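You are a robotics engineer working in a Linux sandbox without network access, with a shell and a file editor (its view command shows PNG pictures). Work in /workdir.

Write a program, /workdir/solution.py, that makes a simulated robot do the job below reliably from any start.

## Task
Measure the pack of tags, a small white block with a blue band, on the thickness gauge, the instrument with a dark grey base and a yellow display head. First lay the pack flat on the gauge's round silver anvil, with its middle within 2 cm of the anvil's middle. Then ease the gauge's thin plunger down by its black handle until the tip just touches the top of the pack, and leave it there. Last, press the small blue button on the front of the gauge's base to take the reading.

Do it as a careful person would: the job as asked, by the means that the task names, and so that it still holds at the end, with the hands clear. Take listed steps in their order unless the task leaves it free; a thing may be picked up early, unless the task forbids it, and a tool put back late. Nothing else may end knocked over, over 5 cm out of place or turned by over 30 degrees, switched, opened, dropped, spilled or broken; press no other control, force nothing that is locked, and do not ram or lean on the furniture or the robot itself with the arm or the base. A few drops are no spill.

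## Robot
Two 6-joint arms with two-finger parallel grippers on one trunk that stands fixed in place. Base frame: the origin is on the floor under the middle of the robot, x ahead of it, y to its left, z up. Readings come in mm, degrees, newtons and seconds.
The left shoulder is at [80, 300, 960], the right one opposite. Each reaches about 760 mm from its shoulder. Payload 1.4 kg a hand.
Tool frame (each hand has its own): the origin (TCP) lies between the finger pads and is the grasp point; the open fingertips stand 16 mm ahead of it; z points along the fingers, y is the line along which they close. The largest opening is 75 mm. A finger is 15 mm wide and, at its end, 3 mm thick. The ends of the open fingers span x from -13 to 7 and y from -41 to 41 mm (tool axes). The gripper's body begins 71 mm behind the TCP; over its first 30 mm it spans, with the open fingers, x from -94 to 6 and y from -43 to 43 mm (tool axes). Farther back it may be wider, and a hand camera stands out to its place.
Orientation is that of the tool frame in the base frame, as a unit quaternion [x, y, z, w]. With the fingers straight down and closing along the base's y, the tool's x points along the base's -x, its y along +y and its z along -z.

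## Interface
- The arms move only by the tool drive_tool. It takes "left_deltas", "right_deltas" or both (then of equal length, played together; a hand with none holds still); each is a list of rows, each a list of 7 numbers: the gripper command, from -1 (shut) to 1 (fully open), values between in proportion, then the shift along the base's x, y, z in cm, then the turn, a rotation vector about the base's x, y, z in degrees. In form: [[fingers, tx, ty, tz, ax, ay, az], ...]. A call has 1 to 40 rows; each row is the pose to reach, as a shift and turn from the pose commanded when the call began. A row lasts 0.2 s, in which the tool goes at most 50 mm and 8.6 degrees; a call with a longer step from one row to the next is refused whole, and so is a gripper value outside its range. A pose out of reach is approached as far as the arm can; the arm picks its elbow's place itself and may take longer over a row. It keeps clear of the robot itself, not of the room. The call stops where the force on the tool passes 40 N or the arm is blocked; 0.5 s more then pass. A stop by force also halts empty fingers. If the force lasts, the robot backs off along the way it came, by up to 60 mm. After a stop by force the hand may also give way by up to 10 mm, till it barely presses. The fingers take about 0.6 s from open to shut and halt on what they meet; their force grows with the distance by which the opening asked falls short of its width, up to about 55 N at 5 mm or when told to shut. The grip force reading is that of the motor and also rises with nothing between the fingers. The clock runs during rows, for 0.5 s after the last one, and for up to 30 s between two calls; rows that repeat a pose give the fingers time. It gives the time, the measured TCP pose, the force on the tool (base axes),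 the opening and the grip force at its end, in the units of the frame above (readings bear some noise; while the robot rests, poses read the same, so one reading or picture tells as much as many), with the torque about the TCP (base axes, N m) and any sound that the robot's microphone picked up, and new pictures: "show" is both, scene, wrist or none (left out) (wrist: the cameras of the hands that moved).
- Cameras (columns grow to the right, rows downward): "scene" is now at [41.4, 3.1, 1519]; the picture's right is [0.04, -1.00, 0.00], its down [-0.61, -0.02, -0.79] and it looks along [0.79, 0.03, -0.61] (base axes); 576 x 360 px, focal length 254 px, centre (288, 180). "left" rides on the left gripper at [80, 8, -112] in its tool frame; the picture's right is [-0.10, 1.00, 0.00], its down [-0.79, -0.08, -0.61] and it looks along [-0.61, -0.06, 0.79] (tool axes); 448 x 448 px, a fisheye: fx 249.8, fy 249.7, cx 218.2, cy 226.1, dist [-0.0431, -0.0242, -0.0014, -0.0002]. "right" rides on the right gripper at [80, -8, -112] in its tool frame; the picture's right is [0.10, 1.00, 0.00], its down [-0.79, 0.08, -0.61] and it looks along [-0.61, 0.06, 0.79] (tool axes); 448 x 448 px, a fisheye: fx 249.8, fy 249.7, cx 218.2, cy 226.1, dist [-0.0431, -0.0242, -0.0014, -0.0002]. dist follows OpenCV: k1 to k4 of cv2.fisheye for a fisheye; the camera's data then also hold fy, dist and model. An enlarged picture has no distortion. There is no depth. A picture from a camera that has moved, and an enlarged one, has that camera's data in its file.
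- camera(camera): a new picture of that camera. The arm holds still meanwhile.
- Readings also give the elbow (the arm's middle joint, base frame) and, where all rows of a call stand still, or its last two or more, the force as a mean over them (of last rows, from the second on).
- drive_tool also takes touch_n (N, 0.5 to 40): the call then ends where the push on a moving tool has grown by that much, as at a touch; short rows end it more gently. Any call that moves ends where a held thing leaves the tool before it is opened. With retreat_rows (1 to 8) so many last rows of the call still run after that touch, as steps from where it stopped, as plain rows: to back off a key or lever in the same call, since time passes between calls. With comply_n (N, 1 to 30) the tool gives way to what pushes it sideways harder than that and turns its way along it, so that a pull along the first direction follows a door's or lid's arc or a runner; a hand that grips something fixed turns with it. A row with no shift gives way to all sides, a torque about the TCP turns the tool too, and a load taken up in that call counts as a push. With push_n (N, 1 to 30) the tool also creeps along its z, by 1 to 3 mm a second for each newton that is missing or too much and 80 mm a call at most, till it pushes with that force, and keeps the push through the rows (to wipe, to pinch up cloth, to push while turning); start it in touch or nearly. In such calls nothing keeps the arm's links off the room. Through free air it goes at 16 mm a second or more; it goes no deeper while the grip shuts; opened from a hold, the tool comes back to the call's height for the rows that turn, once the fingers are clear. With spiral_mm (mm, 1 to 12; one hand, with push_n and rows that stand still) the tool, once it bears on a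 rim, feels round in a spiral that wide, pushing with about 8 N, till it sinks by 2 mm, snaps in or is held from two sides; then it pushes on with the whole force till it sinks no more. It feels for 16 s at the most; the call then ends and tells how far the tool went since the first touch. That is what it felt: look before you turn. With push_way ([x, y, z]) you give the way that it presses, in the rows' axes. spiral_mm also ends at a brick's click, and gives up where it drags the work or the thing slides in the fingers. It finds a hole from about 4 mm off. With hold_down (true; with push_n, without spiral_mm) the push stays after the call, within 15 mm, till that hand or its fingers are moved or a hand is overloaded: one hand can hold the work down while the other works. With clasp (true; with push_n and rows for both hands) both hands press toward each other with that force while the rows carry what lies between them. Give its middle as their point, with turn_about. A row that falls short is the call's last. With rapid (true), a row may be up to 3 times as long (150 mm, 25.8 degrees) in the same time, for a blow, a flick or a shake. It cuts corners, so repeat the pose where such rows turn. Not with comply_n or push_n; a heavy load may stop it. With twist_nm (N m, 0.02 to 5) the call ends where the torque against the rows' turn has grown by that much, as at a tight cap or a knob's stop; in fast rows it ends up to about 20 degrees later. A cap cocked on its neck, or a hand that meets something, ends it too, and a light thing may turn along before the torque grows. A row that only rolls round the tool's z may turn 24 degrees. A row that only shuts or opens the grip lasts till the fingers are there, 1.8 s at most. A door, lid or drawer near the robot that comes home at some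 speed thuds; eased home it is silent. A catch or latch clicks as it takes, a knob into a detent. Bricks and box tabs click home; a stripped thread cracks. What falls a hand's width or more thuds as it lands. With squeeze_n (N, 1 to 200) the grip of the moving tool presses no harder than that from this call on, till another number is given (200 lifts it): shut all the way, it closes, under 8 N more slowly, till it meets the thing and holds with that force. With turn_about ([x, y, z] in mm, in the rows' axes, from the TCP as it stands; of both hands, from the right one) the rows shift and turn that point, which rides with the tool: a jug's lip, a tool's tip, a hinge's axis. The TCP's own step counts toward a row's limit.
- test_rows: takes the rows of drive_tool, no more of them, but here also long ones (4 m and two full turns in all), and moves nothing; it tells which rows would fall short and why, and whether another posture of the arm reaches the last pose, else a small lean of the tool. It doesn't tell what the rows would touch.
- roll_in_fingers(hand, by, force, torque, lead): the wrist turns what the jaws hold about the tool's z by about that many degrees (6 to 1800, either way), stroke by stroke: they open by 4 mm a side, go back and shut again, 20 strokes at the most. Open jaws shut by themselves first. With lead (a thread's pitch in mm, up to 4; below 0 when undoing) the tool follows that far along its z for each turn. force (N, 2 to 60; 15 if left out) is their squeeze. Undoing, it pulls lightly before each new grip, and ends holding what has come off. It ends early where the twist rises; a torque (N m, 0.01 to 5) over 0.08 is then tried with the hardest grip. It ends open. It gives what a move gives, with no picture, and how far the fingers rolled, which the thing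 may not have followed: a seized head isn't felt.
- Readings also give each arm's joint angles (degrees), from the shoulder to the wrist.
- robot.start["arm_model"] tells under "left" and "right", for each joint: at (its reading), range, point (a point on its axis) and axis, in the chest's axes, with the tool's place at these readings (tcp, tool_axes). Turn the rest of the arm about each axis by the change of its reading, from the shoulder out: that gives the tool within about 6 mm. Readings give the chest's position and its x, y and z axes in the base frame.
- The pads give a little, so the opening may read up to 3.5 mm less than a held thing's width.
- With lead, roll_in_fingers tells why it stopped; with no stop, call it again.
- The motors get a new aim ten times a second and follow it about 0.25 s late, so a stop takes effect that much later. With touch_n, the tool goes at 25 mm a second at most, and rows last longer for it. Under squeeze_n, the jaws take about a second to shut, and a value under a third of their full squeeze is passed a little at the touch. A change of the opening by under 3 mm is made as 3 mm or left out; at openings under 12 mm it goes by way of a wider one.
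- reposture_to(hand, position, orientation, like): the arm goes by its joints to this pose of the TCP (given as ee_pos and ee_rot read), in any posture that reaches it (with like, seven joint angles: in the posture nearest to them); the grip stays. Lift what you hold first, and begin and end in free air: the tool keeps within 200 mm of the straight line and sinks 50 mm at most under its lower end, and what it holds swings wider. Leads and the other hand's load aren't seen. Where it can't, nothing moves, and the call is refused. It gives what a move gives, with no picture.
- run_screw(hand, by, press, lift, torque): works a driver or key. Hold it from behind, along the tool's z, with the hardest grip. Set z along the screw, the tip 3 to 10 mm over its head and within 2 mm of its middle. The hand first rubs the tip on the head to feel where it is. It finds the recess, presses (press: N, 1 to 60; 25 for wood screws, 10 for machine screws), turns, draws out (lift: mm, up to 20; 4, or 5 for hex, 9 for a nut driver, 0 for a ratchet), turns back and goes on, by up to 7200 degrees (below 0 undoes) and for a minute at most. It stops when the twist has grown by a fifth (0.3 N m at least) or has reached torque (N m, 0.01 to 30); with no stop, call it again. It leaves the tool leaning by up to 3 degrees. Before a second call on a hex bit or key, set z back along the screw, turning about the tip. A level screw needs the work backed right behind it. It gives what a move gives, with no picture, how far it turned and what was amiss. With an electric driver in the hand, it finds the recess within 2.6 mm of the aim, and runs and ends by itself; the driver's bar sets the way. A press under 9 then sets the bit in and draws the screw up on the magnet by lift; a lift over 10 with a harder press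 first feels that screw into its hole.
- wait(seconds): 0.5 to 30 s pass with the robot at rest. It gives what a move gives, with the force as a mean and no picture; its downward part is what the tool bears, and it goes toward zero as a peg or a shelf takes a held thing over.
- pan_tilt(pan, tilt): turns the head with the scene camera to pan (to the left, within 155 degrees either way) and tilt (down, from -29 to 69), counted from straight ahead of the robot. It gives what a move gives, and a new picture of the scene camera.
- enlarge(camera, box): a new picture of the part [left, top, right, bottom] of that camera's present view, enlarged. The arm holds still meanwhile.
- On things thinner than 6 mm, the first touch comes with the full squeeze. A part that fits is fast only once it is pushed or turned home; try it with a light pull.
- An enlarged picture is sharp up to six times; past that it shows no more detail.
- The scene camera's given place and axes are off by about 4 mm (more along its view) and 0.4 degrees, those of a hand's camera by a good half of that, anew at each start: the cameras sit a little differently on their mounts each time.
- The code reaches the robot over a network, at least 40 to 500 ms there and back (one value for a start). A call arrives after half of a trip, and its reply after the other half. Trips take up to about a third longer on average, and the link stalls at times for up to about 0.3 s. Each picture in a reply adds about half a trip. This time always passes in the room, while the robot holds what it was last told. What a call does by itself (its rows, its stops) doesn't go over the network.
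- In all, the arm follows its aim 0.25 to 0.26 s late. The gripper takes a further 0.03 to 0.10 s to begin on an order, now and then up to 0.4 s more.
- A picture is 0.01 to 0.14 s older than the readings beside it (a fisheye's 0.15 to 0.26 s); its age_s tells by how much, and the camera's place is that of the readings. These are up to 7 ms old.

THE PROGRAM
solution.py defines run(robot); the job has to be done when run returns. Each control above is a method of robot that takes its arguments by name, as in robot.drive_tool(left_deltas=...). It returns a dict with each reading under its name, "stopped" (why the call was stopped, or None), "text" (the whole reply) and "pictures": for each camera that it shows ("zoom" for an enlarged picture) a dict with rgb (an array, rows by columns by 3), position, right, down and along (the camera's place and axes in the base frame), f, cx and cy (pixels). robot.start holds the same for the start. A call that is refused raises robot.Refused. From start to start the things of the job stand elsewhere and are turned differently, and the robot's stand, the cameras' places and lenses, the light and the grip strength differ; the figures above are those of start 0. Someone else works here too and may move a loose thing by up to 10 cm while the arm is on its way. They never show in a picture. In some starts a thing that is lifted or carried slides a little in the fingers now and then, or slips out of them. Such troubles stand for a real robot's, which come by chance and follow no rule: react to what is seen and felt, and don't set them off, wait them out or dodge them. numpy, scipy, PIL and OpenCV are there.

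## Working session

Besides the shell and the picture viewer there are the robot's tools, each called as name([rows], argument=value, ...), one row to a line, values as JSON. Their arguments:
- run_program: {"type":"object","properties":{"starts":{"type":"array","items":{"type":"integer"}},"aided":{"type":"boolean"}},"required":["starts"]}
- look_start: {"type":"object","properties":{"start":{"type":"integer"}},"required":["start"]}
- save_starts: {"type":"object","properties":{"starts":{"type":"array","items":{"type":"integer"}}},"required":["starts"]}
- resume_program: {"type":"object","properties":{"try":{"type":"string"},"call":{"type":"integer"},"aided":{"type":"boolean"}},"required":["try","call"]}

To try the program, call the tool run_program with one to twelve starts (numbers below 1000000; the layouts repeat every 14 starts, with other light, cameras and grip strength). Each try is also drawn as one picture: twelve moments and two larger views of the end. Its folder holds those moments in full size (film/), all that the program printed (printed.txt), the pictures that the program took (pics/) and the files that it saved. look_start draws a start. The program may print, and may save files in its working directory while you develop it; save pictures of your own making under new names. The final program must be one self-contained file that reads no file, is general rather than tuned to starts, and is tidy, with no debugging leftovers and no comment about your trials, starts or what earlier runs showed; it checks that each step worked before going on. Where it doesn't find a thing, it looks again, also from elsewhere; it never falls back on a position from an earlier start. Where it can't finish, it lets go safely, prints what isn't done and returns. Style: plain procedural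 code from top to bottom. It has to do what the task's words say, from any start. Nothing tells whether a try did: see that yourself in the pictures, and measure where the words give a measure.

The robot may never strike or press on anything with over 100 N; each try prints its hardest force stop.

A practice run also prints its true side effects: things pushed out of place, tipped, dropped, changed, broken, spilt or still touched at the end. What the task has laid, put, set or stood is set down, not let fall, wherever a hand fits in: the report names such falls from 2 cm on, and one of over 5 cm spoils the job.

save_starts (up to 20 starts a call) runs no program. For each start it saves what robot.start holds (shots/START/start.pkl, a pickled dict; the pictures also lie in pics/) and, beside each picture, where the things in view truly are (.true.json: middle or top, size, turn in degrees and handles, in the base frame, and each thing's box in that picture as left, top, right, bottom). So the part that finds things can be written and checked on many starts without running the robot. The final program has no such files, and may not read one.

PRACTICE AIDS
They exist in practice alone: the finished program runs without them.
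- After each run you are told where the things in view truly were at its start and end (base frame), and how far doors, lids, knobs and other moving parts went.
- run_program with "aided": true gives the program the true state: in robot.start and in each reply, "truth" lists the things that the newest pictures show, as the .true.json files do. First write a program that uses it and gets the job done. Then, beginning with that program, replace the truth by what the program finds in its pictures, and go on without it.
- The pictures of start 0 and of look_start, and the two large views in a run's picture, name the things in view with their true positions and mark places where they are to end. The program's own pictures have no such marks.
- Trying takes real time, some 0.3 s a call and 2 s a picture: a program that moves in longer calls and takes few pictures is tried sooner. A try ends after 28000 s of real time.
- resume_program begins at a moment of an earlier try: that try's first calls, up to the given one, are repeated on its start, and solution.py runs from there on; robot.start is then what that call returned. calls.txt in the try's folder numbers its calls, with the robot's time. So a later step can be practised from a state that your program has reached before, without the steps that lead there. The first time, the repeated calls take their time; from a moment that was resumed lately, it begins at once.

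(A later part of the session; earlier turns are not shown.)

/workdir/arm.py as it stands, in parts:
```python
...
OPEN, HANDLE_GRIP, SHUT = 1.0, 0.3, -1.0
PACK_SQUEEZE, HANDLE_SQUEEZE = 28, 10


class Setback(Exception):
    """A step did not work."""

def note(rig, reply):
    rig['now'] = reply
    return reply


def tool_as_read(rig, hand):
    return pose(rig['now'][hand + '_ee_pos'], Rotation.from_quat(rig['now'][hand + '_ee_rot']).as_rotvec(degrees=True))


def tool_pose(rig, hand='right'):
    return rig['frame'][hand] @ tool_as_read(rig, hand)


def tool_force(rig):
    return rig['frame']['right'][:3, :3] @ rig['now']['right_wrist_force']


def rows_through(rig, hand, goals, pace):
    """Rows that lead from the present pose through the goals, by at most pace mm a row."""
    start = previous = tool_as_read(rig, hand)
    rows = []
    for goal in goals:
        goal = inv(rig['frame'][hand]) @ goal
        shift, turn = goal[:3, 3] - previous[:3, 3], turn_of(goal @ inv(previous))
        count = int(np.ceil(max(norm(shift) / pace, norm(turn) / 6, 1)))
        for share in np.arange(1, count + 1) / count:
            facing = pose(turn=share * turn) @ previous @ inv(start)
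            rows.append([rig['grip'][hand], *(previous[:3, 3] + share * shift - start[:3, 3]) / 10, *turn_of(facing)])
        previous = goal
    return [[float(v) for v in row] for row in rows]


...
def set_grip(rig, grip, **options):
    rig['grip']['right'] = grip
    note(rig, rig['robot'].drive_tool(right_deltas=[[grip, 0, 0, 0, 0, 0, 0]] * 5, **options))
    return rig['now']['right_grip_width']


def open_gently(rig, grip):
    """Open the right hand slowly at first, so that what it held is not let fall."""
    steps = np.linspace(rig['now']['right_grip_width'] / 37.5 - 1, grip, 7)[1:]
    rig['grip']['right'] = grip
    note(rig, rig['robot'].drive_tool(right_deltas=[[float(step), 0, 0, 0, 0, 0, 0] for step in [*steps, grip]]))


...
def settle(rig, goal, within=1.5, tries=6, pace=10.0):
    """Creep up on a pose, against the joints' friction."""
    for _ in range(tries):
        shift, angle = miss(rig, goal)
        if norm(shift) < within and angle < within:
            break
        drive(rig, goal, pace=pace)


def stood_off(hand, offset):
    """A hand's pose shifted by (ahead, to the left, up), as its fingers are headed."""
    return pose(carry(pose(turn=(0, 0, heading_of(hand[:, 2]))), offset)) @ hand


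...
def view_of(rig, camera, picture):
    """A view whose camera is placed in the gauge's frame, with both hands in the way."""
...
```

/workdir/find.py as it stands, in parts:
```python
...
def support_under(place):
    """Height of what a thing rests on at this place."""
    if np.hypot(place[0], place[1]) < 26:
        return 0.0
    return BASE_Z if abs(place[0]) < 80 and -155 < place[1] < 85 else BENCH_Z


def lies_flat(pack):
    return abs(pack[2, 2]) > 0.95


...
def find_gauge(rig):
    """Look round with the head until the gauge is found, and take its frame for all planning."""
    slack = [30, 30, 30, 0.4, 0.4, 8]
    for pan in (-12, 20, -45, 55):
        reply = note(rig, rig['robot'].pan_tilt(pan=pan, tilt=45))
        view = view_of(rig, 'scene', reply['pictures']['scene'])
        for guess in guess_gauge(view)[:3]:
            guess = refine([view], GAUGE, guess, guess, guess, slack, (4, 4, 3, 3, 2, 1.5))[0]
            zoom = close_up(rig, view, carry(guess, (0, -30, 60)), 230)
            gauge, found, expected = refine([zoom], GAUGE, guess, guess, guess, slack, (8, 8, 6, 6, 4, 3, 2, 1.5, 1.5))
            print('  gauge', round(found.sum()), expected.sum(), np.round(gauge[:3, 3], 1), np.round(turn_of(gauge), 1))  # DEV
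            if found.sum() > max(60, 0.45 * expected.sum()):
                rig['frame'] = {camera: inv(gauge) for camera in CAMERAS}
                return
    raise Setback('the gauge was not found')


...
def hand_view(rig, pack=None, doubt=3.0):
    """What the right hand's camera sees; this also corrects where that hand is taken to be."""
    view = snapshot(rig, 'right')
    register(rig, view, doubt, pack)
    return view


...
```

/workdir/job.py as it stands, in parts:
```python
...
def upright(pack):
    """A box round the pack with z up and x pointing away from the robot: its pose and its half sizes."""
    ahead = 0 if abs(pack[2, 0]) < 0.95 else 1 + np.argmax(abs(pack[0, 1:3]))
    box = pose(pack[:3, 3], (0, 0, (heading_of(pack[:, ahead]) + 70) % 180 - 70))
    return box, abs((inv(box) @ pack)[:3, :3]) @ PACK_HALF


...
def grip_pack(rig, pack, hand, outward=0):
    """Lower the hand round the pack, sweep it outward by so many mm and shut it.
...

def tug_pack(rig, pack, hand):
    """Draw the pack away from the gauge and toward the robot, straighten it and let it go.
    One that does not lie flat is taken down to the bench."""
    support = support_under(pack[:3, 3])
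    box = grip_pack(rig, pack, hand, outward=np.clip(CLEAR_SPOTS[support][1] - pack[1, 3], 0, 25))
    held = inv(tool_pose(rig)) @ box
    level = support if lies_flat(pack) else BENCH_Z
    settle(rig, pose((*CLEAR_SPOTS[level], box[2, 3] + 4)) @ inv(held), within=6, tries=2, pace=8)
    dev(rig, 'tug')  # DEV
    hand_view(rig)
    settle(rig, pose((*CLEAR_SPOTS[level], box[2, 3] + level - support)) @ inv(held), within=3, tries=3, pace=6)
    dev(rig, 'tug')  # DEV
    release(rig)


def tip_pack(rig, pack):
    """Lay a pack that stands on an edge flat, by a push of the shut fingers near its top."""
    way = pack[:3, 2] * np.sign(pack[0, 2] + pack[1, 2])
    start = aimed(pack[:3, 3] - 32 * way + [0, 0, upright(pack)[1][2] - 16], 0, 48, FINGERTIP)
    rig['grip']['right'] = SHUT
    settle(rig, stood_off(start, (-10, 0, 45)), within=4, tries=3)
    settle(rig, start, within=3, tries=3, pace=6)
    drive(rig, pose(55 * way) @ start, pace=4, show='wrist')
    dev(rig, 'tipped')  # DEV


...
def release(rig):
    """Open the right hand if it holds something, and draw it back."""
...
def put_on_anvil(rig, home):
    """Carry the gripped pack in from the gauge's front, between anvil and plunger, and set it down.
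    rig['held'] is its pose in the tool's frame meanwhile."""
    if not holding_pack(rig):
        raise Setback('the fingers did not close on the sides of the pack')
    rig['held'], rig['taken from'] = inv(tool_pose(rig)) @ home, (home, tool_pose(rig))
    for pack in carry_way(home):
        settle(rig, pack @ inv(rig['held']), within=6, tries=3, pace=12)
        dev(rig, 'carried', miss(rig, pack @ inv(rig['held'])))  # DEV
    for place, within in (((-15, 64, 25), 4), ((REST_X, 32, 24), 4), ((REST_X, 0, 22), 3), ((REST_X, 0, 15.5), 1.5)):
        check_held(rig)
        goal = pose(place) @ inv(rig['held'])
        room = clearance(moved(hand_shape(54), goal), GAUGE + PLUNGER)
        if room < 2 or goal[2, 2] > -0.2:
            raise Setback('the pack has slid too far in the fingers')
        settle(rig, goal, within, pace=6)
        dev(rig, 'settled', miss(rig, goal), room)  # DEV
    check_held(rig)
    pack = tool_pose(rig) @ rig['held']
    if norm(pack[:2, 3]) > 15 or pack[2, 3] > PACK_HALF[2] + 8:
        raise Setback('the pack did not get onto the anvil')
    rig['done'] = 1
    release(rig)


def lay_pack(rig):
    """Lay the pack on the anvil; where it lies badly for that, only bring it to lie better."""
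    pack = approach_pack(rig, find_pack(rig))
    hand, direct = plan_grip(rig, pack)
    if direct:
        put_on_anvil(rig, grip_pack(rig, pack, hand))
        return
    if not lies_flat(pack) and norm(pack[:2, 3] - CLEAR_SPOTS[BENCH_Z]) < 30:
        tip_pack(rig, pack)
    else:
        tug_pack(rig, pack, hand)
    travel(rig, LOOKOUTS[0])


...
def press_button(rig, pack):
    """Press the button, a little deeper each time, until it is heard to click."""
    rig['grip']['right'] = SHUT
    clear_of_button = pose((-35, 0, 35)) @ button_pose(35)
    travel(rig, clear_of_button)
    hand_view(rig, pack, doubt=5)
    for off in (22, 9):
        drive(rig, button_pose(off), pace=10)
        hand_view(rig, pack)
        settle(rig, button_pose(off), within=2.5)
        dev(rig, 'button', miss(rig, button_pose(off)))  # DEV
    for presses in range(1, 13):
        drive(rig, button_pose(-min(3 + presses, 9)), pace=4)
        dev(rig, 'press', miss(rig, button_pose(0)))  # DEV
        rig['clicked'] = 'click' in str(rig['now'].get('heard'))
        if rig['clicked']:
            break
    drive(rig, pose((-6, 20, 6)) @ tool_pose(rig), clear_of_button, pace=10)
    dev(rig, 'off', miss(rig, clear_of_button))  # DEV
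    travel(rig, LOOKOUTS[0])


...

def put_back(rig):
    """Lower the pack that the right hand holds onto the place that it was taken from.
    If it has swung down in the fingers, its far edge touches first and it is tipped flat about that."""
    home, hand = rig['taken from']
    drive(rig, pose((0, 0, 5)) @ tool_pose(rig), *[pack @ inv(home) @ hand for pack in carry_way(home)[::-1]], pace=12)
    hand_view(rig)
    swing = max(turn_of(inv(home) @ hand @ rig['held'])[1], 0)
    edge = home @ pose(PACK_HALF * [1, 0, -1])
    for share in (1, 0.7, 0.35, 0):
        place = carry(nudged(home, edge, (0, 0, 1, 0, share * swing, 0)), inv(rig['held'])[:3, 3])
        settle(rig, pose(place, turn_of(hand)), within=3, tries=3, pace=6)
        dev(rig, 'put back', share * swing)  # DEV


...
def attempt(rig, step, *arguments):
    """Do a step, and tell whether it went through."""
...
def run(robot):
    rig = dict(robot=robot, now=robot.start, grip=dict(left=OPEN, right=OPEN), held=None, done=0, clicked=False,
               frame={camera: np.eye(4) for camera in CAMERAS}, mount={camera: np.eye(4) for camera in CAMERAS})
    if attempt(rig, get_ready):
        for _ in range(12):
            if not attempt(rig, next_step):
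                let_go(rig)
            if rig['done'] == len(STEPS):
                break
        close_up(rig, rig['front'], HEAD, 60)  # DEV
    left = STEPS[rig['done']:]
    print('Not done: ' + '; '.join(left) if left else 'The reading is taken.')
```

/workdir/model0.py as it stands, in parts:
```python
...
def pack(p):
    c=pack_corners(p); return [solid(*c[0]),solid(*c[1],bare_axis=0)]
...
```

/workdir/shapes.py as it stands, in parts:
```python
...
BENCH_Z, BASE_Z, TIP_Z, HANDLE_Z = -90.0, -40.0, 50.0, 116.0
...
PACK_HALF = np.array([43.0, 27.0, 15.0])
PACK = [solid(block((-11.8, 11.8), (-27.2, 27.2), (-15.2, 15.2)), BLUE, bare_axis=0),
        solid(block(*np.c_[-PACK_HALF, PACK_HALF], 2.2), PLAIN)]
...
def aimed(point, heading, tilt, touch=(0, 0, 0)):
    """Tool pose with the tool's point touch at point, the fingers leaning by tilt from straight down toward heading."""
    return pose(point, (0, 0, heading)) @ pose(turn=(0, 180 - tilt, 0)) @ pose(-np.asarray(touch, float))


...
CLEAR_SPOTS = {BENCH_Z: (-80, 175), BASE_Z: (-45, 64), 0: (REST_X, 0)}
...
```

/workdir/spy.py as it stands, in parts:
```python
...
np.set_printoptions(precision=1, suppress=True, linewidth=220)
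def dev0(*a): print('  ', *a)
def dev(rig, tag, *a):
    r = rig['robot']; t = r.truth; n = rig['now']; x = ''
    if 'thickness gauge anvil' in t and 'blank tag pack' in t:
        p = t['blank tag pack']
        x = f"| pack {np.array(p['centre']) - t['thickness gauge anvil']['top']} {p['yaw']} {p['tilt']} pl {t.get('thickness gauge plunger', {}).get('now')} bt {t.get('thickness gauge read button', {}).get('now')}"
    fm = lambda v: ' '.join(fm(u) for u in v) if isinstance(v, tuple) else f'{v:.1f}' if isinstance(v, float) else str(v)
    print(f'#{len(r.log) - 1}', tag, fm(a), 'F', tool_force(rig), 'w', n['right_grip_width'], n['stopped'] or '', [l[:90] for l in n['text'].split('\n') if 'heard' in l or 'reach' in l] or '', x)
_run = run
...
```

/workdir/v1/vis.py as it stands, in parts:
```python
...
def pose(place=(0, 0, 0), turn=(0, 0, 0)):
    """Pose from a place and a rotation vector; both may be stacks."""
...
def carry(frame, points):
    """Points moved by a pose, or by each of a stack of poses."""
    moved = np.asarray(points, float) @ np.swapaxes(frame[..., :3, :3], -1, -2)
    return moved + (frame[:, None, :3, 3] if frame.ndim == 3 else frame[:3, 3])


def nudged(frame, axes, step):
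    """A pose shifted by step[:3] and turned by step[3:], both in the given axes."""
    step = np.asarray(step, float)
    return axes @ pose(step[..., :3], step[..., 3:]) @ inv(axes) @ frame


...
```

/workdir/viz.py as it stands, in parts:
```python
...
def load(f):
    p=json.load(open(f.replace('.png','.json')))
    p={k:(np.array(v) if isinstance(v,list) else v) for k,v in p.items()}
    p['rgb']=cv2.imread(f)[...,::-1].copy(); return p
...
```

```bash
cd /workdir && for s in 1 0 9; do echo == $s; sed -n '/weak/,$p' runs/018_start$s/dev.txt | grep -E "HACK|meas|Setb|room|^#" | cut -c1-175 | head -14; done; python3 - <<'E'
import pickle,numpy as np
np.set_printoptions(precision=1,suppress=True,linewidth=200)
for s in (1,0,9):
    L=pickle.load(open(f'runs/018_start{s}/log.pkl','rb'))
    for i,(n,k,r) in enumerate(L):
        if r.get('stopped'):
            for j in range(i-5,i+2):
                n,k,r=L[j]
                if n=='drive_tool':
                    t=[t for t in r.get('truth') or [] if 'pack' in t['name']]
                    print(s,j,len(k['right_deltas']),np.array(k['right_deltas'][-1]),r['right_ee_pos'],r['right_wrist_force'],r['right_grip_width'],(r['stopped'] or '')[:30])
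            if s==1: print(np.array(L[i][1]['right_deltas']))
E
```

```text
== 1
#62 weak 3 F [-2.  -0.3 -1.6] w 54.0   | pack [-17.  67.  34.] -180.0 1 pl 0.1 bt -0.0
#64 weak 1 F [-3.  -1.6 -1.8] w 54.0   | pack [-33.  67.   6.] -177.0 62 pl 0.1 bt -0.0
#66 HACK  F [-2.7  0.1 -1.7] w 53.8   | pack [-33.  67.   6.] -178.0 62 pl 0.1 bt -0.0
  meas [63. 73.] [63. 75.] 0.96 [-32.6  67.2   4.6] [ 0.8 61.9  1.1] diff [-17.    0.8 -26.3] [ 0.9 62.7  0.8]
#68 held  F [-2.7  0.1 -1.6] w 53.8   | pack [-33.  67.   6.] -178.0 62 pl 0.1 bt -0.0
Setback: the pack has slid too far in the fingers
#73 put back 63.0 F [ 0.5  0.2 -0.7] w 53.8  ['right hand out of reach, approached as far as the arm can: row 1 (row 1: the arm is stretc'] | pack [ 59. 155. -37.] -178.0 62 p
#76 put back 44.1 F [-2.4  0.4  1.2] w 53.8  ['right hand out of reach, approached as far as the arm can: row 2 (row 2: the arm is stretc'] | pack [ 69. 157. -45.] -178.0 61 p
#79 put back 22.0 F [-4.1 -3.1  8.6] w 53.8   | pack [ 69. 157. -45.] -178.0 57 pl 0.1 bt -0.0
Setback: the right hand was stopped: stopped in row 6 (right hand): the force on the tool passed its limit at 231 N (the readings are from after the stop); the commanded pose 
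#82 opened  F [-6.2 -3.3  0.7] w 74.9   | pack [ 72. 167. -75.] -179.0 0 pl 0.1 bt -0.0
  meas [ 5. 71.] [ 89. 117.] 0.24 [15.9  4.6 15.7] [-1.7  0.1 -0.8] diff [15.9  4.6  0.7] [-1.7  0.1 -0.8]
#89 state False 0.3 F [2.2 3.5 1.4] w 74.9   | pack [ 72. 167. -75.] -179.0 0 pl 0.1 bt -0.0
  meas [41. 49.] [41. 65.] 0.88 [ 71.5 168.3 -74.4] [-0.1 -0.4  0.5] diff [-0.8 -0.   0.8] [-0.1 -0.3 -0.5]
== 0
#44 weak 3 F [ 1.1  0.9 -3.6] w 54.0   | pack [-60. 129. -26.] -14.0 92 pl 0.1 bt -0.0
#46 weak 1 F [ 0.9  0.5 -2.4] w 54.0   | pack [-60. 129. -26.] -15.0 92 pl 0.1 bt -0.0
#48 HACK  F [ 1.   0.9 -2.7] w 53.8   | pack [-60. 129. -25.] -16.0 92 pl 0.1 bt -0.0
  meas [66. 80.] [66. 88.] 0.94 [-58.4 128.7 -26.9] [ 1.1 92.   0.1] diff [-32.3   0.9 -35.9] [ 1.  91.   0.2]
#50 held  F [ 1.   0.9 -2.7] w 53.8   | pack [-60. 129. -25.] -16.0 92 pl 0.1 bt -0.0
Setback: the pack has slid too far in the fingers
#54 put back 90.9 F [-1.2 -0.5 -2.4] w 53.8   | pack [-65. 184. -45.] -40.0 90 pl 0.1 bt -0.0
#57 put back 63.6 F [ 2.3  0.5 -0.4] w 53.8   | pack [-98. 180. -47.] -125.0 90 pl 0.1 bt -0.0
#60 put back 31.8 F [-0.4 -2.6 12.8] w 53.8   | pack [-118.  183.  -45.] -164.0 85 pl 0.1 bt -0.0
Setback: the right hand was stopped: stopped in row 12 (right hand): the force on the tool passed its limit at 40 N (the readings are from after the stop); the commanded pose 
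#64 opened  F [-1.5 -1.3  1.1] w 75.0   | pack [-87. 208. -47.] 128.0 90 pl 0.1 bt -0.0
  meas [ 1. 82.] [ 97. 127.] 0.23 [-15.8  15.7  14.9] [ 3.6  0.1 -6.8] diff [-15.8  15.7  -0.1] [ 3.6  0.1 -6.8]
#71 state False 0.1 F [2.5 1.4 1.7] w 75.0   | pack [-87. 208. -47.] 128.0 90 pl 0.1 bt -0.0
  meas [54. 67.] [54. 86.] 0.89 [-90.2 209.3 -45.6] [  0.2 -90.6   0.2] diff [-0.1 -0.1  0. ] [-0.   0.6  0. ]
== 9
#42 weak 3 F [ 0.6 -0.1 -3. ] w 54.4   | pack [-57. 128. -21.] 80.0 90 pl 0.1 bt -0.0
#44 weak 1 F [ 1.5  0.1 -3. ] w 54.4   | pack [-57. 128. -21.] 82.0 90 pl 0.1 bt -0.0
#46 weak 1 F [ 2.   0.6 -2.1] w 54.4   | pack [-57. 128. -20.] 85.0 90 pl 0.1 bt -0.0
#48 HACK  F [ 4.5  2.4 -1.9] w 53.6   | pack [-55. 129. -19.] 118.0 90 pl 0.1 bt -0.0
  meas [65. 78.] [65. 87.] 0.94 [-54.9 130.4 -20.3] [ 1.6 90.  -0.8] diff [-31.4   0.9 -32.9] [ 1.3 89.9 -0.9]
#50 held  F [ 4.5  2.3 -1.9] w 53.6   | pack [-55. 129. -19.] 118.0 90 pl 0.1 bt -0.0
Setback: the pack has slid too far in the fingers
#54 put back 89.5 F [-5.6 -3.3 -2.3] w 53.6   | pack [-35. 165. -47.] 145.0 89 pl 0.1 bt -0.0
#57 put back 62.6 F [ 0.5 -1.7  0.1] w 53.6   | pack [-69. 166. -47.] 168.0 89 pl 0.1 bt -0.0
#60 put back 31.3 F [-1.8 -3.4 13.8] w 53.6   | pack [-84. 169. -46.] -178.0 84 pl 0.1 bt -0.0
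Setback: the right hand was stopped: stopped in row 8 (right hand): the force on the tool passed its limit at 40 N (the readings are from after the stop); the commanded pose i
#64 opened  F [-2.  -1.8 -0.3] w 74.9   | pack [-63. 194. -47.] -161.0 90 pl 0.1 bt -0.0
  meas [22. 78.] [ 95. 123.] 0.37 [15.9 14.7 13.8] [ 3.1  0.5 -9.1] diff [15.9 14.7 -1.2] [ 3.1  0.5 -9.1]
#71 state False 0.4 F [-0.9  0.6 -2.7] w 74.9   | pack [-63. 194. -47.] -161.0 90 pl 0.1 bt -0.0
1 76 3 [-1.  -0.  -0.1 -1.2 -0.9  1.9 -0.1] [667.1, -17.1, 940.7] [-2.4, 0.4, 1.2] 53.8 
1 77 8 [-1.  -2.  -0.2 -3.5 -0.9  1.8 -0.1] [663.8, -17.4, 936.8] [-6.9, -3.9, 2.6] 53.8 
1 78 7 [-1.  -1.7 -0.1 -3.1 -2.1  5.5  0.7] [662.5, -15.1, 935.6] [1.0, 0.7, 7.5] 53.8 
1 79 7 [-1.  -1.5 -0.4 -3.  -2.   5.3  0.6] [661.1, -13.7, 932.8] [-4.3, -3.0, 8.5] 53.8 
1 80 12 [-1.  -2.3 -0.5 -5.7 -1.5  4.7  0.6] [664.0, -9.5, 924.7] [-6.2, -2.6, 16.1] 54.0 
1 81 11 [-1.  -2.6 -0.9 -4.9 -1.2  7.5  1.2] [651.8, -7.9, 880.2] [2.1, 2.1, 1.7] 54.0 stopped in row 6 (right hand):
1 82 7 [1. 0. 0. 0. 0. 0. 0.] [649.8, -6.5, 880.5] [-6.2, -3.3, 0.6] 74.9 
[[-1.  -0.3 -0.1 -0.5 -0.1  0.7  0.1]
 [-1.  -0.5 -0.2 -1.  -0.2  1.5  0.2]
 [-1.  -0.8 -0.3 -1.5 -0.4  2.2  0.3]
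 [-1.  -1.  -0.4 -2.  -0.5  3.   0.5]
 [-1.  -1.3 -0.5 -2.5 -0.6  3.7  0.6]
 [-1.  -1.6 -0.6 -2.9 -0.7  4.5  0.7]
 [-1.  -1.8 -0.7 -3.4 -0.8  5.2  0.8]
 [-1.  -2.1 -0.7 -3.9 -0.9  6.   0.9]
 [-1.  -2.4 -0.8 -4.4 -1.1  6.7  1. ]
 [-1.  -2.6 -0.9 -4.9 -1.2  7.5  1.2]
 [-1.  -2.6 -0.9 -4.9 -1.2  7.5  1.2]]
0 58 10 [-1.  -3.8 -0.1 -3.1 -0.4  0.8  0.4] [542.2, -43.0, 938.0] [5.5, 1.4, 5.4] 53.8 
0 59 7 [-1.  -1.4 -0.3 -3.  -2.1  5.   0.9] [541.4, -42.7, 936.9] [1.2, -1.9, 7.7] 53.8 
0 60 7 [-1.  -1.4 -0.3 -2.9 -1.9  5.   1. ] [541.1, -41.5, 934.7] [-0.4, -2.1, 12.9] 53.8 
0 61 14 [-1.  -2.9 -0.6 -6.9 -1.4  4.6  0.7] [549.1, -36.8, 919.0] [-3.6, -4.5, 24.5] 54.5 
0 62 12 [-1.  -3.7 -1.1 -5.3 -1.8  9.7  1.7] [560.2, -25.7, 913.3] [-7.6, -5.9, 30.1] 55.2 
0 63 13 [-1.  -4.8 -2.2 -4.8 -3.9 11.9  1.2] [576.4, -18.1, 927.0] [-5.2, -5.7, 4.7] 56.2 stopped in row 12 (right hand)
0 64 7 [1. 0. 0. 0. 0. 0. 0.] [569.8, -17.1, 913.7] [-1.5, -1.3, 1.2] 75.0 
9 58 9 [-1.  -3.6  0.1 -3.  -0.3  0.6  0.3] [531.5, -58.8, 927.9] [4.2, 1.1, 4.5] 53.6 
9 59 7 [-1.  -1.8 -0.2 -2.9 -1.2  5.3  0.9] [530.2, -58.6, 926.8] [1.9, -1.8, 8.7] 53.6 
9 60 7 [-1.  -1.6 -0.2 -2.8 -1.1  5.4  0.9] [530.2, -58.1, 925.0] [-1.3, -3.5, 13.8] 53.6 
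9 61 14 [-1.  -3.4 -0.1 -6.6 -0.6  5.   1. ] [538.6, -52.3, 910.3] [-1.4, -5.9, 23.4] 54.7 
9 62 13 [-1.  -4.2 -0.7 -5.2 -1.7 10.5  1.7] [549.8, -34.1, 904.9] [-4.6, -6.8, 30.4] 56.2 
9 63 14 [-1.  -5.3 -2.5 -4.6 -4.6 12.9  0.7] [557.4, -33.0, 918.4] [-7.8, -5.6, 4.1] 56.2 stopped in row 8 (right hand):
9 64 7 [1. 0. 0. 0. 0. 0. 0.] [551.5, -33.1, 907.1] [-2.1, -1.7, -0.2] 74.9 
```

```bash
cd /workdir && for s in 11 3; do echo == $s; sed -n '/HACK/,$p' runs/018_start$s/dev.txt | grep -E "HACK|Setb|room|^#" | sed -E 's/ F \[[^]]*\]//; s/ pl 0.1 bt -0.0//' | cut -c1-150 | head -22; done
```

```text
== 11
#47 HACK  w 60.1   | pack [-12.  49. -13.] -167.0 90
Setback: hack
#48 opened  w 74.9   | pack [-12.  49. -13.] -167.0 90
#53 state False 0.2 w 74.9   | pack [-12.  49. -13.] -167.0 90
   room 8.0 at [-37.   3.  18.] -16 55
   room 7.9 at [-37.   9.  18.] -16 55
   room 8.0 at [-37.   9.  18.] -16 55
#67 over [2.8 1.  5. ] 1.1 w 74.9   | pack [-12.  49. -13.] -167.0 90
#69 in [ 1.4 -0.   0.5] 0.2 w 74.9   | pack [-12.  49. -13.] -167.0 90
#72 shut [ -0.3 -14.5   0.1] 0.4 w 29.6   | pack [ -9.  57. -13.] 177.0 90
#74 tug  w 29.6   | pack [-86. 169. -18.] 180.0 91
#77 tug  w 29.6   | pack [-78. 174. -59.] -180.0 90
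#78 opened  w 55.0   | pack [-77. 174. -63.] -180.0 90
#85 state False 0.3 w 55.0   | pack [-77. 174. -63.] -180.0 90
   room 8.0 at [-35.   0.  19.] 0 45
   room 8.0 at [-35.   0.  19.] 0 45
   room 8.0 at [-35.   0.  19.] 0 45
#101 tipped  w 0.0   | pack [-73. 209. -63.] 171.0 90
#107 state False 0.3 w 0.0   | pack [-73. 210. -63.] 171.0 90
   room 8.0 at [-35.   0.  19.] 0 45
   room 8.0 at [-34.   0.  19.] 0 45
   room 8.0 at [-34.   0.  19.] 0 45
== 3
#63 HACK  w 59.8   | pack [  3.  69. -13.] -152.0 90
Setback: hack
#64 opened  w 74.9   | pack [  3.  69. -13.] -152.0 90
#69 state False 0.2 w 74.9   | pack [  3.  69. -13.] -152.0 90
   room 5.7 at [-36.  16.  18.] -24 55
   room 3.9 at [-37.  18.  18.] -24 55
   room 3.6 at [-37.  18.  18.] -24 55
#83 over [-0.4  0.5  1.1] 0.1 w 74.9   | pack [  3.  69. -13.] -152.0 90
#85 in [ 0.4 -0.2 -0.2] 0.3 w 74.9   | pack [  3.  69. -13.] -152.0 90
#86 shut [ 0.7 -0.1  0.5] 0.3 w 31.7   | pack [  6.  75. -13.] -166.0 91
#88 tug  w 30.6   | pack [-79. 174. -16.] -174.0 91
#91 tug  w 30.6   | pack [-72. 179. -62.] -175.0 91
#92 opened  w 55.4   | pack [-71. 179. -63.] -175.0 90
#99 state False 0.1 w 55.4   | pack [-71. 179. -63.] -175.0 90
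   room 8.0 at [-35.   0.  19.] 0 45
   room 8.0 at [-35.   0.  19.] 0 45
   room 8.0 at [-35.  -0.  19.] 0 45
#117 tipped  w 0.0   | pack [-69. 214. -63.] 170.0 90
#123 state False 0.1 w 0.0   | pack [-69. 214. -63.] 170.0 90
   room 8.0 at [-35.   0.  19.] 0 45
   room 8.0 at [-35.   0.  19.] 0 45
   room 8.0 at [-34.  -0.  19.] 0 45
```

```bash
cd /workdir && cat > t11.py <<'E'
import pickle,glob,sys,numpy as np
np.set_printoptions(precision=0,suppress=True,linewidth=220)
for d in sorted(sum([glob.glob('runs/'+a+'*') for a in sys.argv[1:]],[])):
    L=pickle.load(open(d+'/log.pkl','rb')); cmd=np.array(L[0][2]['right_ee_pos'],float); out=[];far=[]
    for i,(n,k,r) in enumerate(L):
        if n=='drive_tool' and 'right_deltas' in k:
            cmd=cmd+10*np.array(k['right_deltas'][-1][1:4]); p=np.array(r['right_ee_pos'])
            if r['stopped']: cmd=p.copy()
            if 'out of reach' in r['text']: far.append(i); 
            out.append((np.linalg.norm(cmd-p),i,cmd-p))
    m=max(out,key=lambda o:o[0]); print(d[5:],'max',round(m[0]),'at',m[1],m[2],'end',out[-1][2],'far',far[:8])
E
python3 t11.py 013 015 017 018; python3 - <<'E'
import pickle
L=pickle.load(open('/workdir/runs/018_start1/log.pkl','rb'))
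print(L[76][2]['text'][:1500]); print([k for k in L[76][2]])
E
```

```text
013_start43 max 28 at 31 [ 8.  1. 27.] end [-3. -1. -3.] far []
013_start44 max 31 at 39 [ 8.  3. 30.] end [-3.  1. -0.] far []
013_start45 max 28 at 29 [10. -0. 26.] end [-2.  2. -3.] far []
013_start48 max 29 at 32 [10.  0. 28.] end [-3. -0.  0.] far []
013_start49 max 29 at 125 [ 9.  1. 27.] end [-0.  0.  1.] far []
013_start51 max 31 at 39 [11.  2. 28.] end [-2. -3. -7.] far []
013_start52 max 31 at 41 [10.  1. 29.] end [-2. -1. -1.] far []
013_start53 max 24 at 37 [ 7.  0. 23.] end [-3. -1. -1.] far []
013_start54 max 30 at 92 [  2. -29.   7.] end [-3. -3. -1.] far []
013_start55 max 26 at 132 [  0. -26.   5.] end [-3. -1. -2.] far []
015_start11 max 25 at 118 [ 9.  2. 24.] end [-3. -2. -3.] far []
015_start7 max 31 at 99 [ 6.  4. 30.] end [-2. -3. -3.] far []
017_start100 max 35 at 40 [ 5.  7. 33.] end [-1. -1.  3.] far []
017_start101 max 28 at 38 [ 8.  1. 27.] end [-1. -1. -2.] far []
017_start102 max 24 at 31 [ 8.  4. 22.] end [-2. -3. -1.] far []
017_start103 max 24 at 29 [ 7.  5. 22.] end [-2. -4. -3.] far []
017_start104 max 26 at 32 [ 7.  4. 25.] end [-3. -3. -1.] far [49]
017_start105 max 30 at 33 [ 7.  7. 28.] end [-3. -3. -2.] far []
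017_start106 max 28 at 32 [10.  3. 26.] end [-3. -1. -1.] far []
017_start107 max 27 at 38 [ 9.  1. 25.] end [-2. -1. -1.] far []
018_start0 max 236 at 62 [-135.  -42. -189.] end [ 6. -3. 19.] far []
018_start1 max 185 at 80 [  35.  -20. -181.] end [ 0. -2.  5.] far [71, 72, 73, 74, 75, 76]
018_start10 max 30 at 77 [ 9.  4. 28.] end [-3. -1. -3.] far []
018_start11 max 28 at 74 [ 9.  4. 26.] end [-3.  0. -1.] far []
018_start2 max 29 at 31 [ 7.  4. 28.] end [-1. -1.  1.] far []
018_start3 max 28 at 52 [10.  5. 26.] end [-3. -0. -4.] far []
018_start9 max 242 at 62 [-153.  -39. -184.] end [ 3. -2. 13.] far []
time: 109.7
left_ee_pos: [511.3, 212.7, 1023.3]
left_ee_rot: [0.485, 0.727, -0.269, 0.405]
left_wrist_force: [-1.0, -0.2, -0.3]
left_wrist_torque: [0.04, -0.02, 0.04]
left_grip_width: 74.9
left_grasp_force: 0.1
left_joint angles: [-3.1, 22.0, 0.0, 79.8, 49.8, 36.8, -56.0]
left_elbow: [179.0, 306.0, 1205.0]
right_ee_pos: [667.1, -17.1, 940.7]
right_ee_rot: [0.0, 0.885, 0.003, 0.465]
right_wrist_force: [-2.4, 0.4, 1.2]
right_wrist_torque: [-0.1, -0.03, 0.0]
right_grip_width: 53.8
right_grasp_force: 26.2
right_joint angles: [29.6, 70.7, 0.0, 17.1, 40.5, 113.8, 18.0]
right_elbow: [294.1, -167.0, 1046.8]
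right hand out of reach, approached as far as the arm can: row 2 (row 2: the arm is stretched; short by 6.0 mm and 1.0 degrees)
right joints allow a turn about the tool's z of: [100.0, 0.0]
chest position: [-0.1, -0.0, 960.1]
chest axes: [[1.0, 0.0, 0.0], [0.0, 1.0, 0.0], [0.0, 0.0, 1.0]]
head pan, tilt: [-12.0, 45.0]
['stopped', 'text', 'time', 'left_ee_pos', 'left_ee_rot', 'left_wrist_force', 'left_wrist_torque', 'left_grip_width', 'left_grasp_force', 'left_joint angles', 'left_elbow', 'right_ee_pos', 'right_ee_rot', 'right_wrist_force', 'right_wrist_torque', 'right_grip_width', 'right_grasp_force', 'right_joint angles', 'right_elbow', 'right hand out of reach, approached as far as the arm can', "right joints allow a turn about the tool's z of", 'chest position', 'chest axes', 'head pan, tilt', 'truth', 'pictures']
```

```bash
cd /workdir && cat > ed.py <<'E'
import re
def sub(f,a,b):
    s=open(f).read(); assert s.count(a)==1,(f,a,s.count(a)); open(f,'w').write(s.replace(a,b))
def fn(f,name,new):
    s=open(f).read(); m=re.search(r'^def '+name+r'\(.*?(?=\n\n\n|\n?\Z)',s,re.S|re.M); assert m,name
    open(f,'w').write(s[:m.start()]+new.strip('\n')+s[m.end():])
E
python3 - <<'E'
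from ed import *
sub('arm.py','''def note(rig, reply):
    rig['now'] = reply
    return reply


''','')
sub('arm.py',"PACK_SQUEEZE, HANDLE_SQUEEZE = 28, 10\n","""PACK_SQUEEZE, HANDLE_SQUEEZE = 28, 10
# The soft arm trails its command. By more than this (mm), something is holding the hand up.
MOST_LAG = 60
""")
sub('arm.py','''def tool_force(rig):
    return rig['frame']['right'][:3, :3] @ rig['now']['right_wrist_force']


''','''def lag(rig, hand='right'):
    return rig['command'][hand] - rig['now'][hand + '_ee_pos']


def play(rig, hand, rows, **options):
    """Play rows, and keep track of the place that is commanded."""
    rows, lag_before = np.asarray(rows, float), lag(rig, hand)
    reply = rig['now'] = rig['robot'].drive_tool(**{hand + '_deltas': rows.tolist()}, **options)
    rig['command'][hand] = rig['command'][hand] + 10 * rows[-1, 1:4]
    if 'out of reach' in reply['text']:
        rig['command'][hand] = reply[hand + '_ee_pos'] + lag_before
    if reply['stopped']:
        rig['command'][hand] = np.array(reply[hand + '_ee_pos'])
        raise Setback(f"the {hand} hand was stopped: {reply['stopped']}")


''')
sub('spy.py',"def dev0(","def tool_force(rig): return rig['frame']['right'][:3, :3] @ rig['now']['right_wrist_force']\ndef dev0(")
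sub('spy.py',"'F', tool_force(rig),","'F', tool_force(rig), 'lag', round(norm(lag(rig))),")
sub('arm.py',"    return [[float(v) for v in row] for row in rows]\n","    return rows\n")
fn('arm.py','drive','''
def drive(rig, *goals, hand='right', pace=25.0):
    """Move a hand through the goals."""
    rows = rows_through(rig, hand, goals, pace)
    while len(rows) > 39:
        pace *= 1.2
        rows = rows_through(rig, hand, goals, pace)
    play(rig, hand, rows + rows[-1:])


def ease_off(rig):
    """Take the right hand's command back to where the hand is, so that it no longer presses."""
    drive(rig, tool_pose(rig) @ inv(tool_as_read(rig, 'right')) @ pose(-lag(rig)) @ tool_as_read(rig, 'right'), pace=12)
''')
sub('arm.py',"drive(rig, tool_pose(rig) @ inv(tool_as_read(rig, 'right')) @ pose(-lag(rig)) @ tool_as_read(rig, 'right'), pace=12)","drive(rig, rig['frame']['right'] @ pose(-lag(rig)) @ tool_as_read(rig, 'right'), pace=12)")
sub('arm.py',"    note(rig, rig['robot'].drive_tool(right_deltas=[[grip, 0, 0, 0, 0, 0, 0]] * 5, **options))","    play(rig, 'right', [[grip, 0, 0, 0, 0, 0, 0]] * 5, **options)")
sub('arm.py',"    note(rig, rig['robot'].drive_tool(right_deltas=[[float(step), 0, 0, 0, 0, 0, 0] for step in [*steps, grip]]))","    play(rig, 'right', [[step, 0, 0, 0, 0, 0, 0] for step in [*steps, grip]])")
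sub('arm.py','''        drive(rig, goal, pace=pace)


def stood_off''','''        drive(rig, goal, pace=pace)
        if norm(lag(rig)) > MOST_LAG:
            ease_off(rig)
            raise Setback('the right hand is held up by something')


def stood_off''')
sub('find.py',"        reply = note(rig, rig['robot'].pan_tilt(pan=pan, tilt=45))\n        view = view_of(rig, 'scene', reply['pictures']['scene'])","        rig['now'] = rig['robot'].pan_tilt(pan=pan, tilt=45)\n        view = view_of(rig, 'scene', rig['now']['pictures']['scene'])")
sub('job.py',"""               frame={camera""","""               command={hand: np.array(robot.start[hand + '_ee_pos']) for hand in ('left', 'right')},
               frame={camera""")
sub('job.py',"pace=4, show='wrist')","pace=4)")
sub('job.py',"    drive(rig, pose((-6, 20, 6)) @ tool_pose(rig), clear_of_button, pace=10)\n","    ease_off(rig)\n    drive(rig, pose((-6, 20, 6)) @ tool_pose(rig), clear_of_button, pace=10)\n")
sub('job.py',"    rig['held'], rig['taken from'] = inv(tool_pose(rig)) @ home, (home, tool_pose(rig))\n","    rig['held'] = inv(tool_pose(rig)) @ home\n")
fn('job.py','put_back','''
def put_back(rig):
    """Set the pack that the right hand holds down on the bench, however it hangs in the fingers."""
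    hand = aimed((*CLEAR_SPOTS[BENCH_Z], 25), 0, 53)
    settle(rig, hand, within=6, tries=3, pace=12)
    attempt(rig, check_held)
    lowest = carry(hand @ rig['held'], PACK[1]['corners'])[:, 2].min()
    settle(rig, pose((0, 0, BENCH_Z + 1 - lowest)) @ hand, within=3, tries=3, pace=6)
    dev(rig, 'put back')  # DEV
''')
fn('job.py','tug_pack','''
def tug_pack(rig, pack, hand):
    """Draw the pack away from the gauge and toward the robot, straighten it and let it go. One that does
    not lie flat is taken down to the bench; held by its broad faces, it is leant over so that it settles flat."""
    support = support_under(pack[:3, 3])
    box = grip_pack(rig, pack, hand, outward=np.clip(CLEAR_SPOTS[support][1] - pack[1, 3], 0, 25))
    held = inv(tool_pose(rig)) @ box
    level = support if lies_flat(pack) else BENCH_Z
    spot = pose((*CLEAR_SPOTS[level], box[2, 3] + level - support))
    settle(rig, pose((0, 0, support - level + 4)) @ spot @ inv(held), within=6, tries=2, pace=8)
    dev(rig, 'tug')  # DEV
    hand_view(rig)
    if rig['now']['right_grip_width'] < 2 * PACK_HALF[2] + 5:
        spot = nudged(spot, pose((0, spot[1, 3] - PACK_HALF[2], level)), (0, 10, 2, 48, 0, 0))
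    settle(rig, spot @ inv(held), within=3, tries=3, pace=6)
    dev(rig, 'tug')  # DEV
    release(rig)
''')
sub('job.py',"that stands on an edge flat","that stands on end flat")
sub('job.py',"[0, 0, upright(pack)[1][2] - 16]","[0, 0, PACK_HALF[0] - 16]")
sub('job.py',"    if not lies_flat(pack) and norm(","    if abs(pack[2, 0]) > 0.95 and norm(")
E
sh mkh.sh && python3 -c "import solution"; for s in 0 9 2; do echo == $s; sed -n '/HACK/,$p' runs/018_start$s/dev.txt | grep -E "HACK|Setb|room|^#" | grep -v " down \| handle \| button \| held \| settled \| press " | sed -E 's/ F \[[^]]*\]//; s/ pl 0.1 bt -0.0//' | cut -c1-110 | sed -n '1,32p'; done
```

```text
== 0
#48 HACK  w 53.8   | pack [-60. 129. -25.] -16.0 92
Setback: the pack has slid too far in the fingers
#54 put back 90.9 w 53.8   | pack [-65. 184. -45.] -40.0 90
#57 put back 63.6 w 53.8   | pack [-98. 180. -47.] -125.0 90
#60 put back 31.8 w 53.8   | pack [-118.  183.  -45.] -164.0 85
Setback: the right hand was stopped: stopped in row 12 (right hand): the force on the tool passed its limit at
#64 opened  w 75.0   | pack [-87. 208. -47.] 128.0 90
#71 state False 0.1 w 75.0   | pack [-87. 208. -47.] 128.0 90
   room 8.0 at [-7.  0. 19.] 0 45
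   room 8.0 at [-6.  0. 19.] 0 45
   room 8.0 at [-7.  0. 19.] 0 45
#84 over [-0.4 -0.5  1. ] 0.1 w 75.0   | pack [-87. 208. -47.] 128.0 90
#88 in [-0.3 -0.3  4.5] 0.5 w 75.0   | pack [-87. 208. -47.] 128.0 90
#91 shut [ 0.7  0.1 -1.1] 0.4 w 53.8   | pack [-87. 206. -47.] -4.0 90
#93 tug  w 53.8   | pack [-80. 171. -47.] 11.0 91
#94 tug  w 53.8   | pack [-80. 171. -47.] 11.0 91
#95 opened  w 74.8   | pack [-81. 171. -47.] 180.0 90
#101 state False 0.1 w 74.8   | pack [-81. 171. -47.] 180.0 90
   room 8.0 at [-7.  0. 19.] 0 45
   room 8.0 at [-6.  0. 19.] 0 45
   room 8.0 at [-6.  0. 19.] 0 45
#118 tipped  w 0.0   | pack [-26. 171. -75.] 0.0 180
#124 state False 0.1 w 0.0   | pack [-26. 171. -75.] 0.0 180
   room 8.0 at [-36.   0.   5.] 0 53
   room 8.0 at [-36.   0.   5.] 0 53
   room 8.0 at [-36.   0.   5.] 0 53
#137 over [-0.2  0.5 -0.5] 0.3 w 74.8   | pack [-26. 171. -75.] 0.0 180
#140 in [0.2 0.2 0.4] 0.1 w 74.8   | pack [-26. 171. -75.] 0.0 180
#141 shut [0.2 0.  0.4] 0.1 w 54.0   | pack [-25. 169. -75.] 1.0 180
#143 carried [2.1 0.8 1.7] 0.7 w 53.5   | pack [-48. 170. -24.] 0.0 179
#146 carried [ 0.1  0.8 -2.5] 0.3 w 53.5   | pack [-18. 131.   0.] 1.0 178
#166 opened  w 75.0   | pack [-8. -3. 15.] 0.0 180
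== 9
#48 HACK  w 53.6   | pack [-55. 129. -19.] 118.0 90
Setback: the pack has slid too far in the fingers
#54 put back 89.5 w 53.6   | pack [-35. 165. -47.] 145.0 89
#57 put back 62.6 w 53.6   | pack [-69. 166. -47.] 168.0 89
#60 put back 31.3 w 53.6   | pack [-84. 169. -46.] -178.0 84
Setback: the right hand was stopped: stopped in row 8 (right hand): the force on the tool passed its limit at 
#64 opened  w 74.9   | pack [-63. 194. -47.] -161.0 90
#71 state False 0.4 w 74.9   | pack [-63. 194. -47.] -161.0 90
   room 8.0 at [-6. -0. 19.] 0 45
   room 8.0 at [-6.  0. 19.] 0 45
   room 8.0 at [-6.  0. 19.] 0 45
#88 tipped  w 0.0   | pack [-63. 194. -47.] -161.0 90
#94 state False 0.3 w 0.0   | pack [-63. 194. -47.] -161.0 90
   room 8.0 at [-36.  -0.   5.] 0 53
   room 8.0 at [-36.   0.   5.] 0 53
   room 8.0 at [-36.   0.   5.] 0 53
#109 over [ 0.3 -0.5  2. ] 0.4 w 74.9   | pack [-63. 194. -47.] -161.0 90
#111 in [ 0.2  0.3 -1.4] 0.7 w 74.9   | pack [-63. 194. -47.] -161.0 90
#112 shut [-0.2  0.2 -0.3] 0.7 w 53.6   | pack [-11. 194. -75.] 1.0 180
#114 carried [1.6 1.  4.1] 1.0 w 53.6   | pack [-35. 191.  -7.] 0.0 179
#116 carried [1.  0.  0.5] 0.4 w 53.6   | pack [-22. 127.  14.] 0.0 180
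#132 opened  w 74.9   | pack [-8. -2. 15.] -1.0 180
#136 state True 0.3 w 74.9   | pack [-8. -2. 15.] -1.0 180
#162 state True 20.2 w 49.0   | pack [-8. -2. 15.] -1.0 180 pl 20.0 bt -0.0
#177 off [-3.2 16.6  2. ] 2.0 w 0.0   | pack [-8. -2. 15.] -1.0 180 pl 20.0 bt -0.0
#183 state True 20.1 w 0.0   | pack [-8. -2. 15.] -1.0 180 pl 20.0 bt -0.0
== 2
#42 HACK  w 59.8   | pack [ -8.  67. -13.] 165.0 90
Setback: hack
#43 opened  w 72.9   | pack [ -8.  67. -13.] 165.0 90
#48 state False 0.3 w 72.9   | pack [ -8.  67. -13.] 165.0 90
   room 8.0 at [-37.   0.  18.] 0 55
   room 8.0 at [-37.   0.  18.] 0 55
   room 8.0 at [-37.   0.  18.] 0 55
#62 over [0.2 0.4 3. ] 0.4 w 72.9   | pack [ -8.  67. -13.] 165.0 90
#64 in [0.1 0.1 0.6] 0.3 w 72.9   | pack [ -8.  67. -13.] 165.0 90
#65 shut [-0.4  0.2  2.6] 0.2 w 29.9   | pack [ -8.  67. -13.] 166.0 90
#67 tug  w 29.9   | pack [-83. 170. -15.] -180.0 91
#70 tug  w 29.9   | pack [-80. 175. -60.] -179.0 90
#71 opened  w 54.7   | pack [-82. 175. -63.] -179.0 90
#78 state False 0.2 w 54.7   | pack [-82. 175. -63.] -179.0 90
   room 8.0 at [-35.   0.  19.] 0 45
   room 8.0 at [-35.  -0.  19.] 0 45
   room 8.0 at [-35.   0.  19.] 0 45
#94 tipped  w 0.0   | pack [-79. 210. -63.] 172.0 90
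#100 state False 0.2 w 0.0   | pack [-79. 210. -63.] 172.0 90
   room 8.0 at [-37.   0.  18.] 0 55
   room 8.0 at [-37.   0.  18.] 0 55
   room 8.0 at [-37.  -0.  18.] 0 55
#113 over [-0.2 -0.5  0. ] 0.2 w 75.0   | pack [-79. 210. -63.] 172.0 90
#115 in [-0.1  0.2  1.9] 0.2 w 75.0   | pack [-79. 210. -63.] 172.0 90
#116 shut [-0.3  0.4  3.5] 0.1 w 29.9   | pack [-79. 210. -63.] 172.0 90
#118 tug  w 29.9   | pack [-81. 174. -63.] -179.0 90
#119 tug  w 29.9   | pack [-81. 174. -63.] -179.0 90
#120 opened  w 54.7   | pack [-81. 173. -63.] -179.0 90
#127 state False 0.1 w 54.7   | pack [-81. 173. -63.] -179.0 90
   room 8.0 at [-35.   0.  19.] 0 45
   room 8.0 at [-35.   0.  19.] 0 45
   room 8.0 at [-35.   0.  19.] 0 45
```

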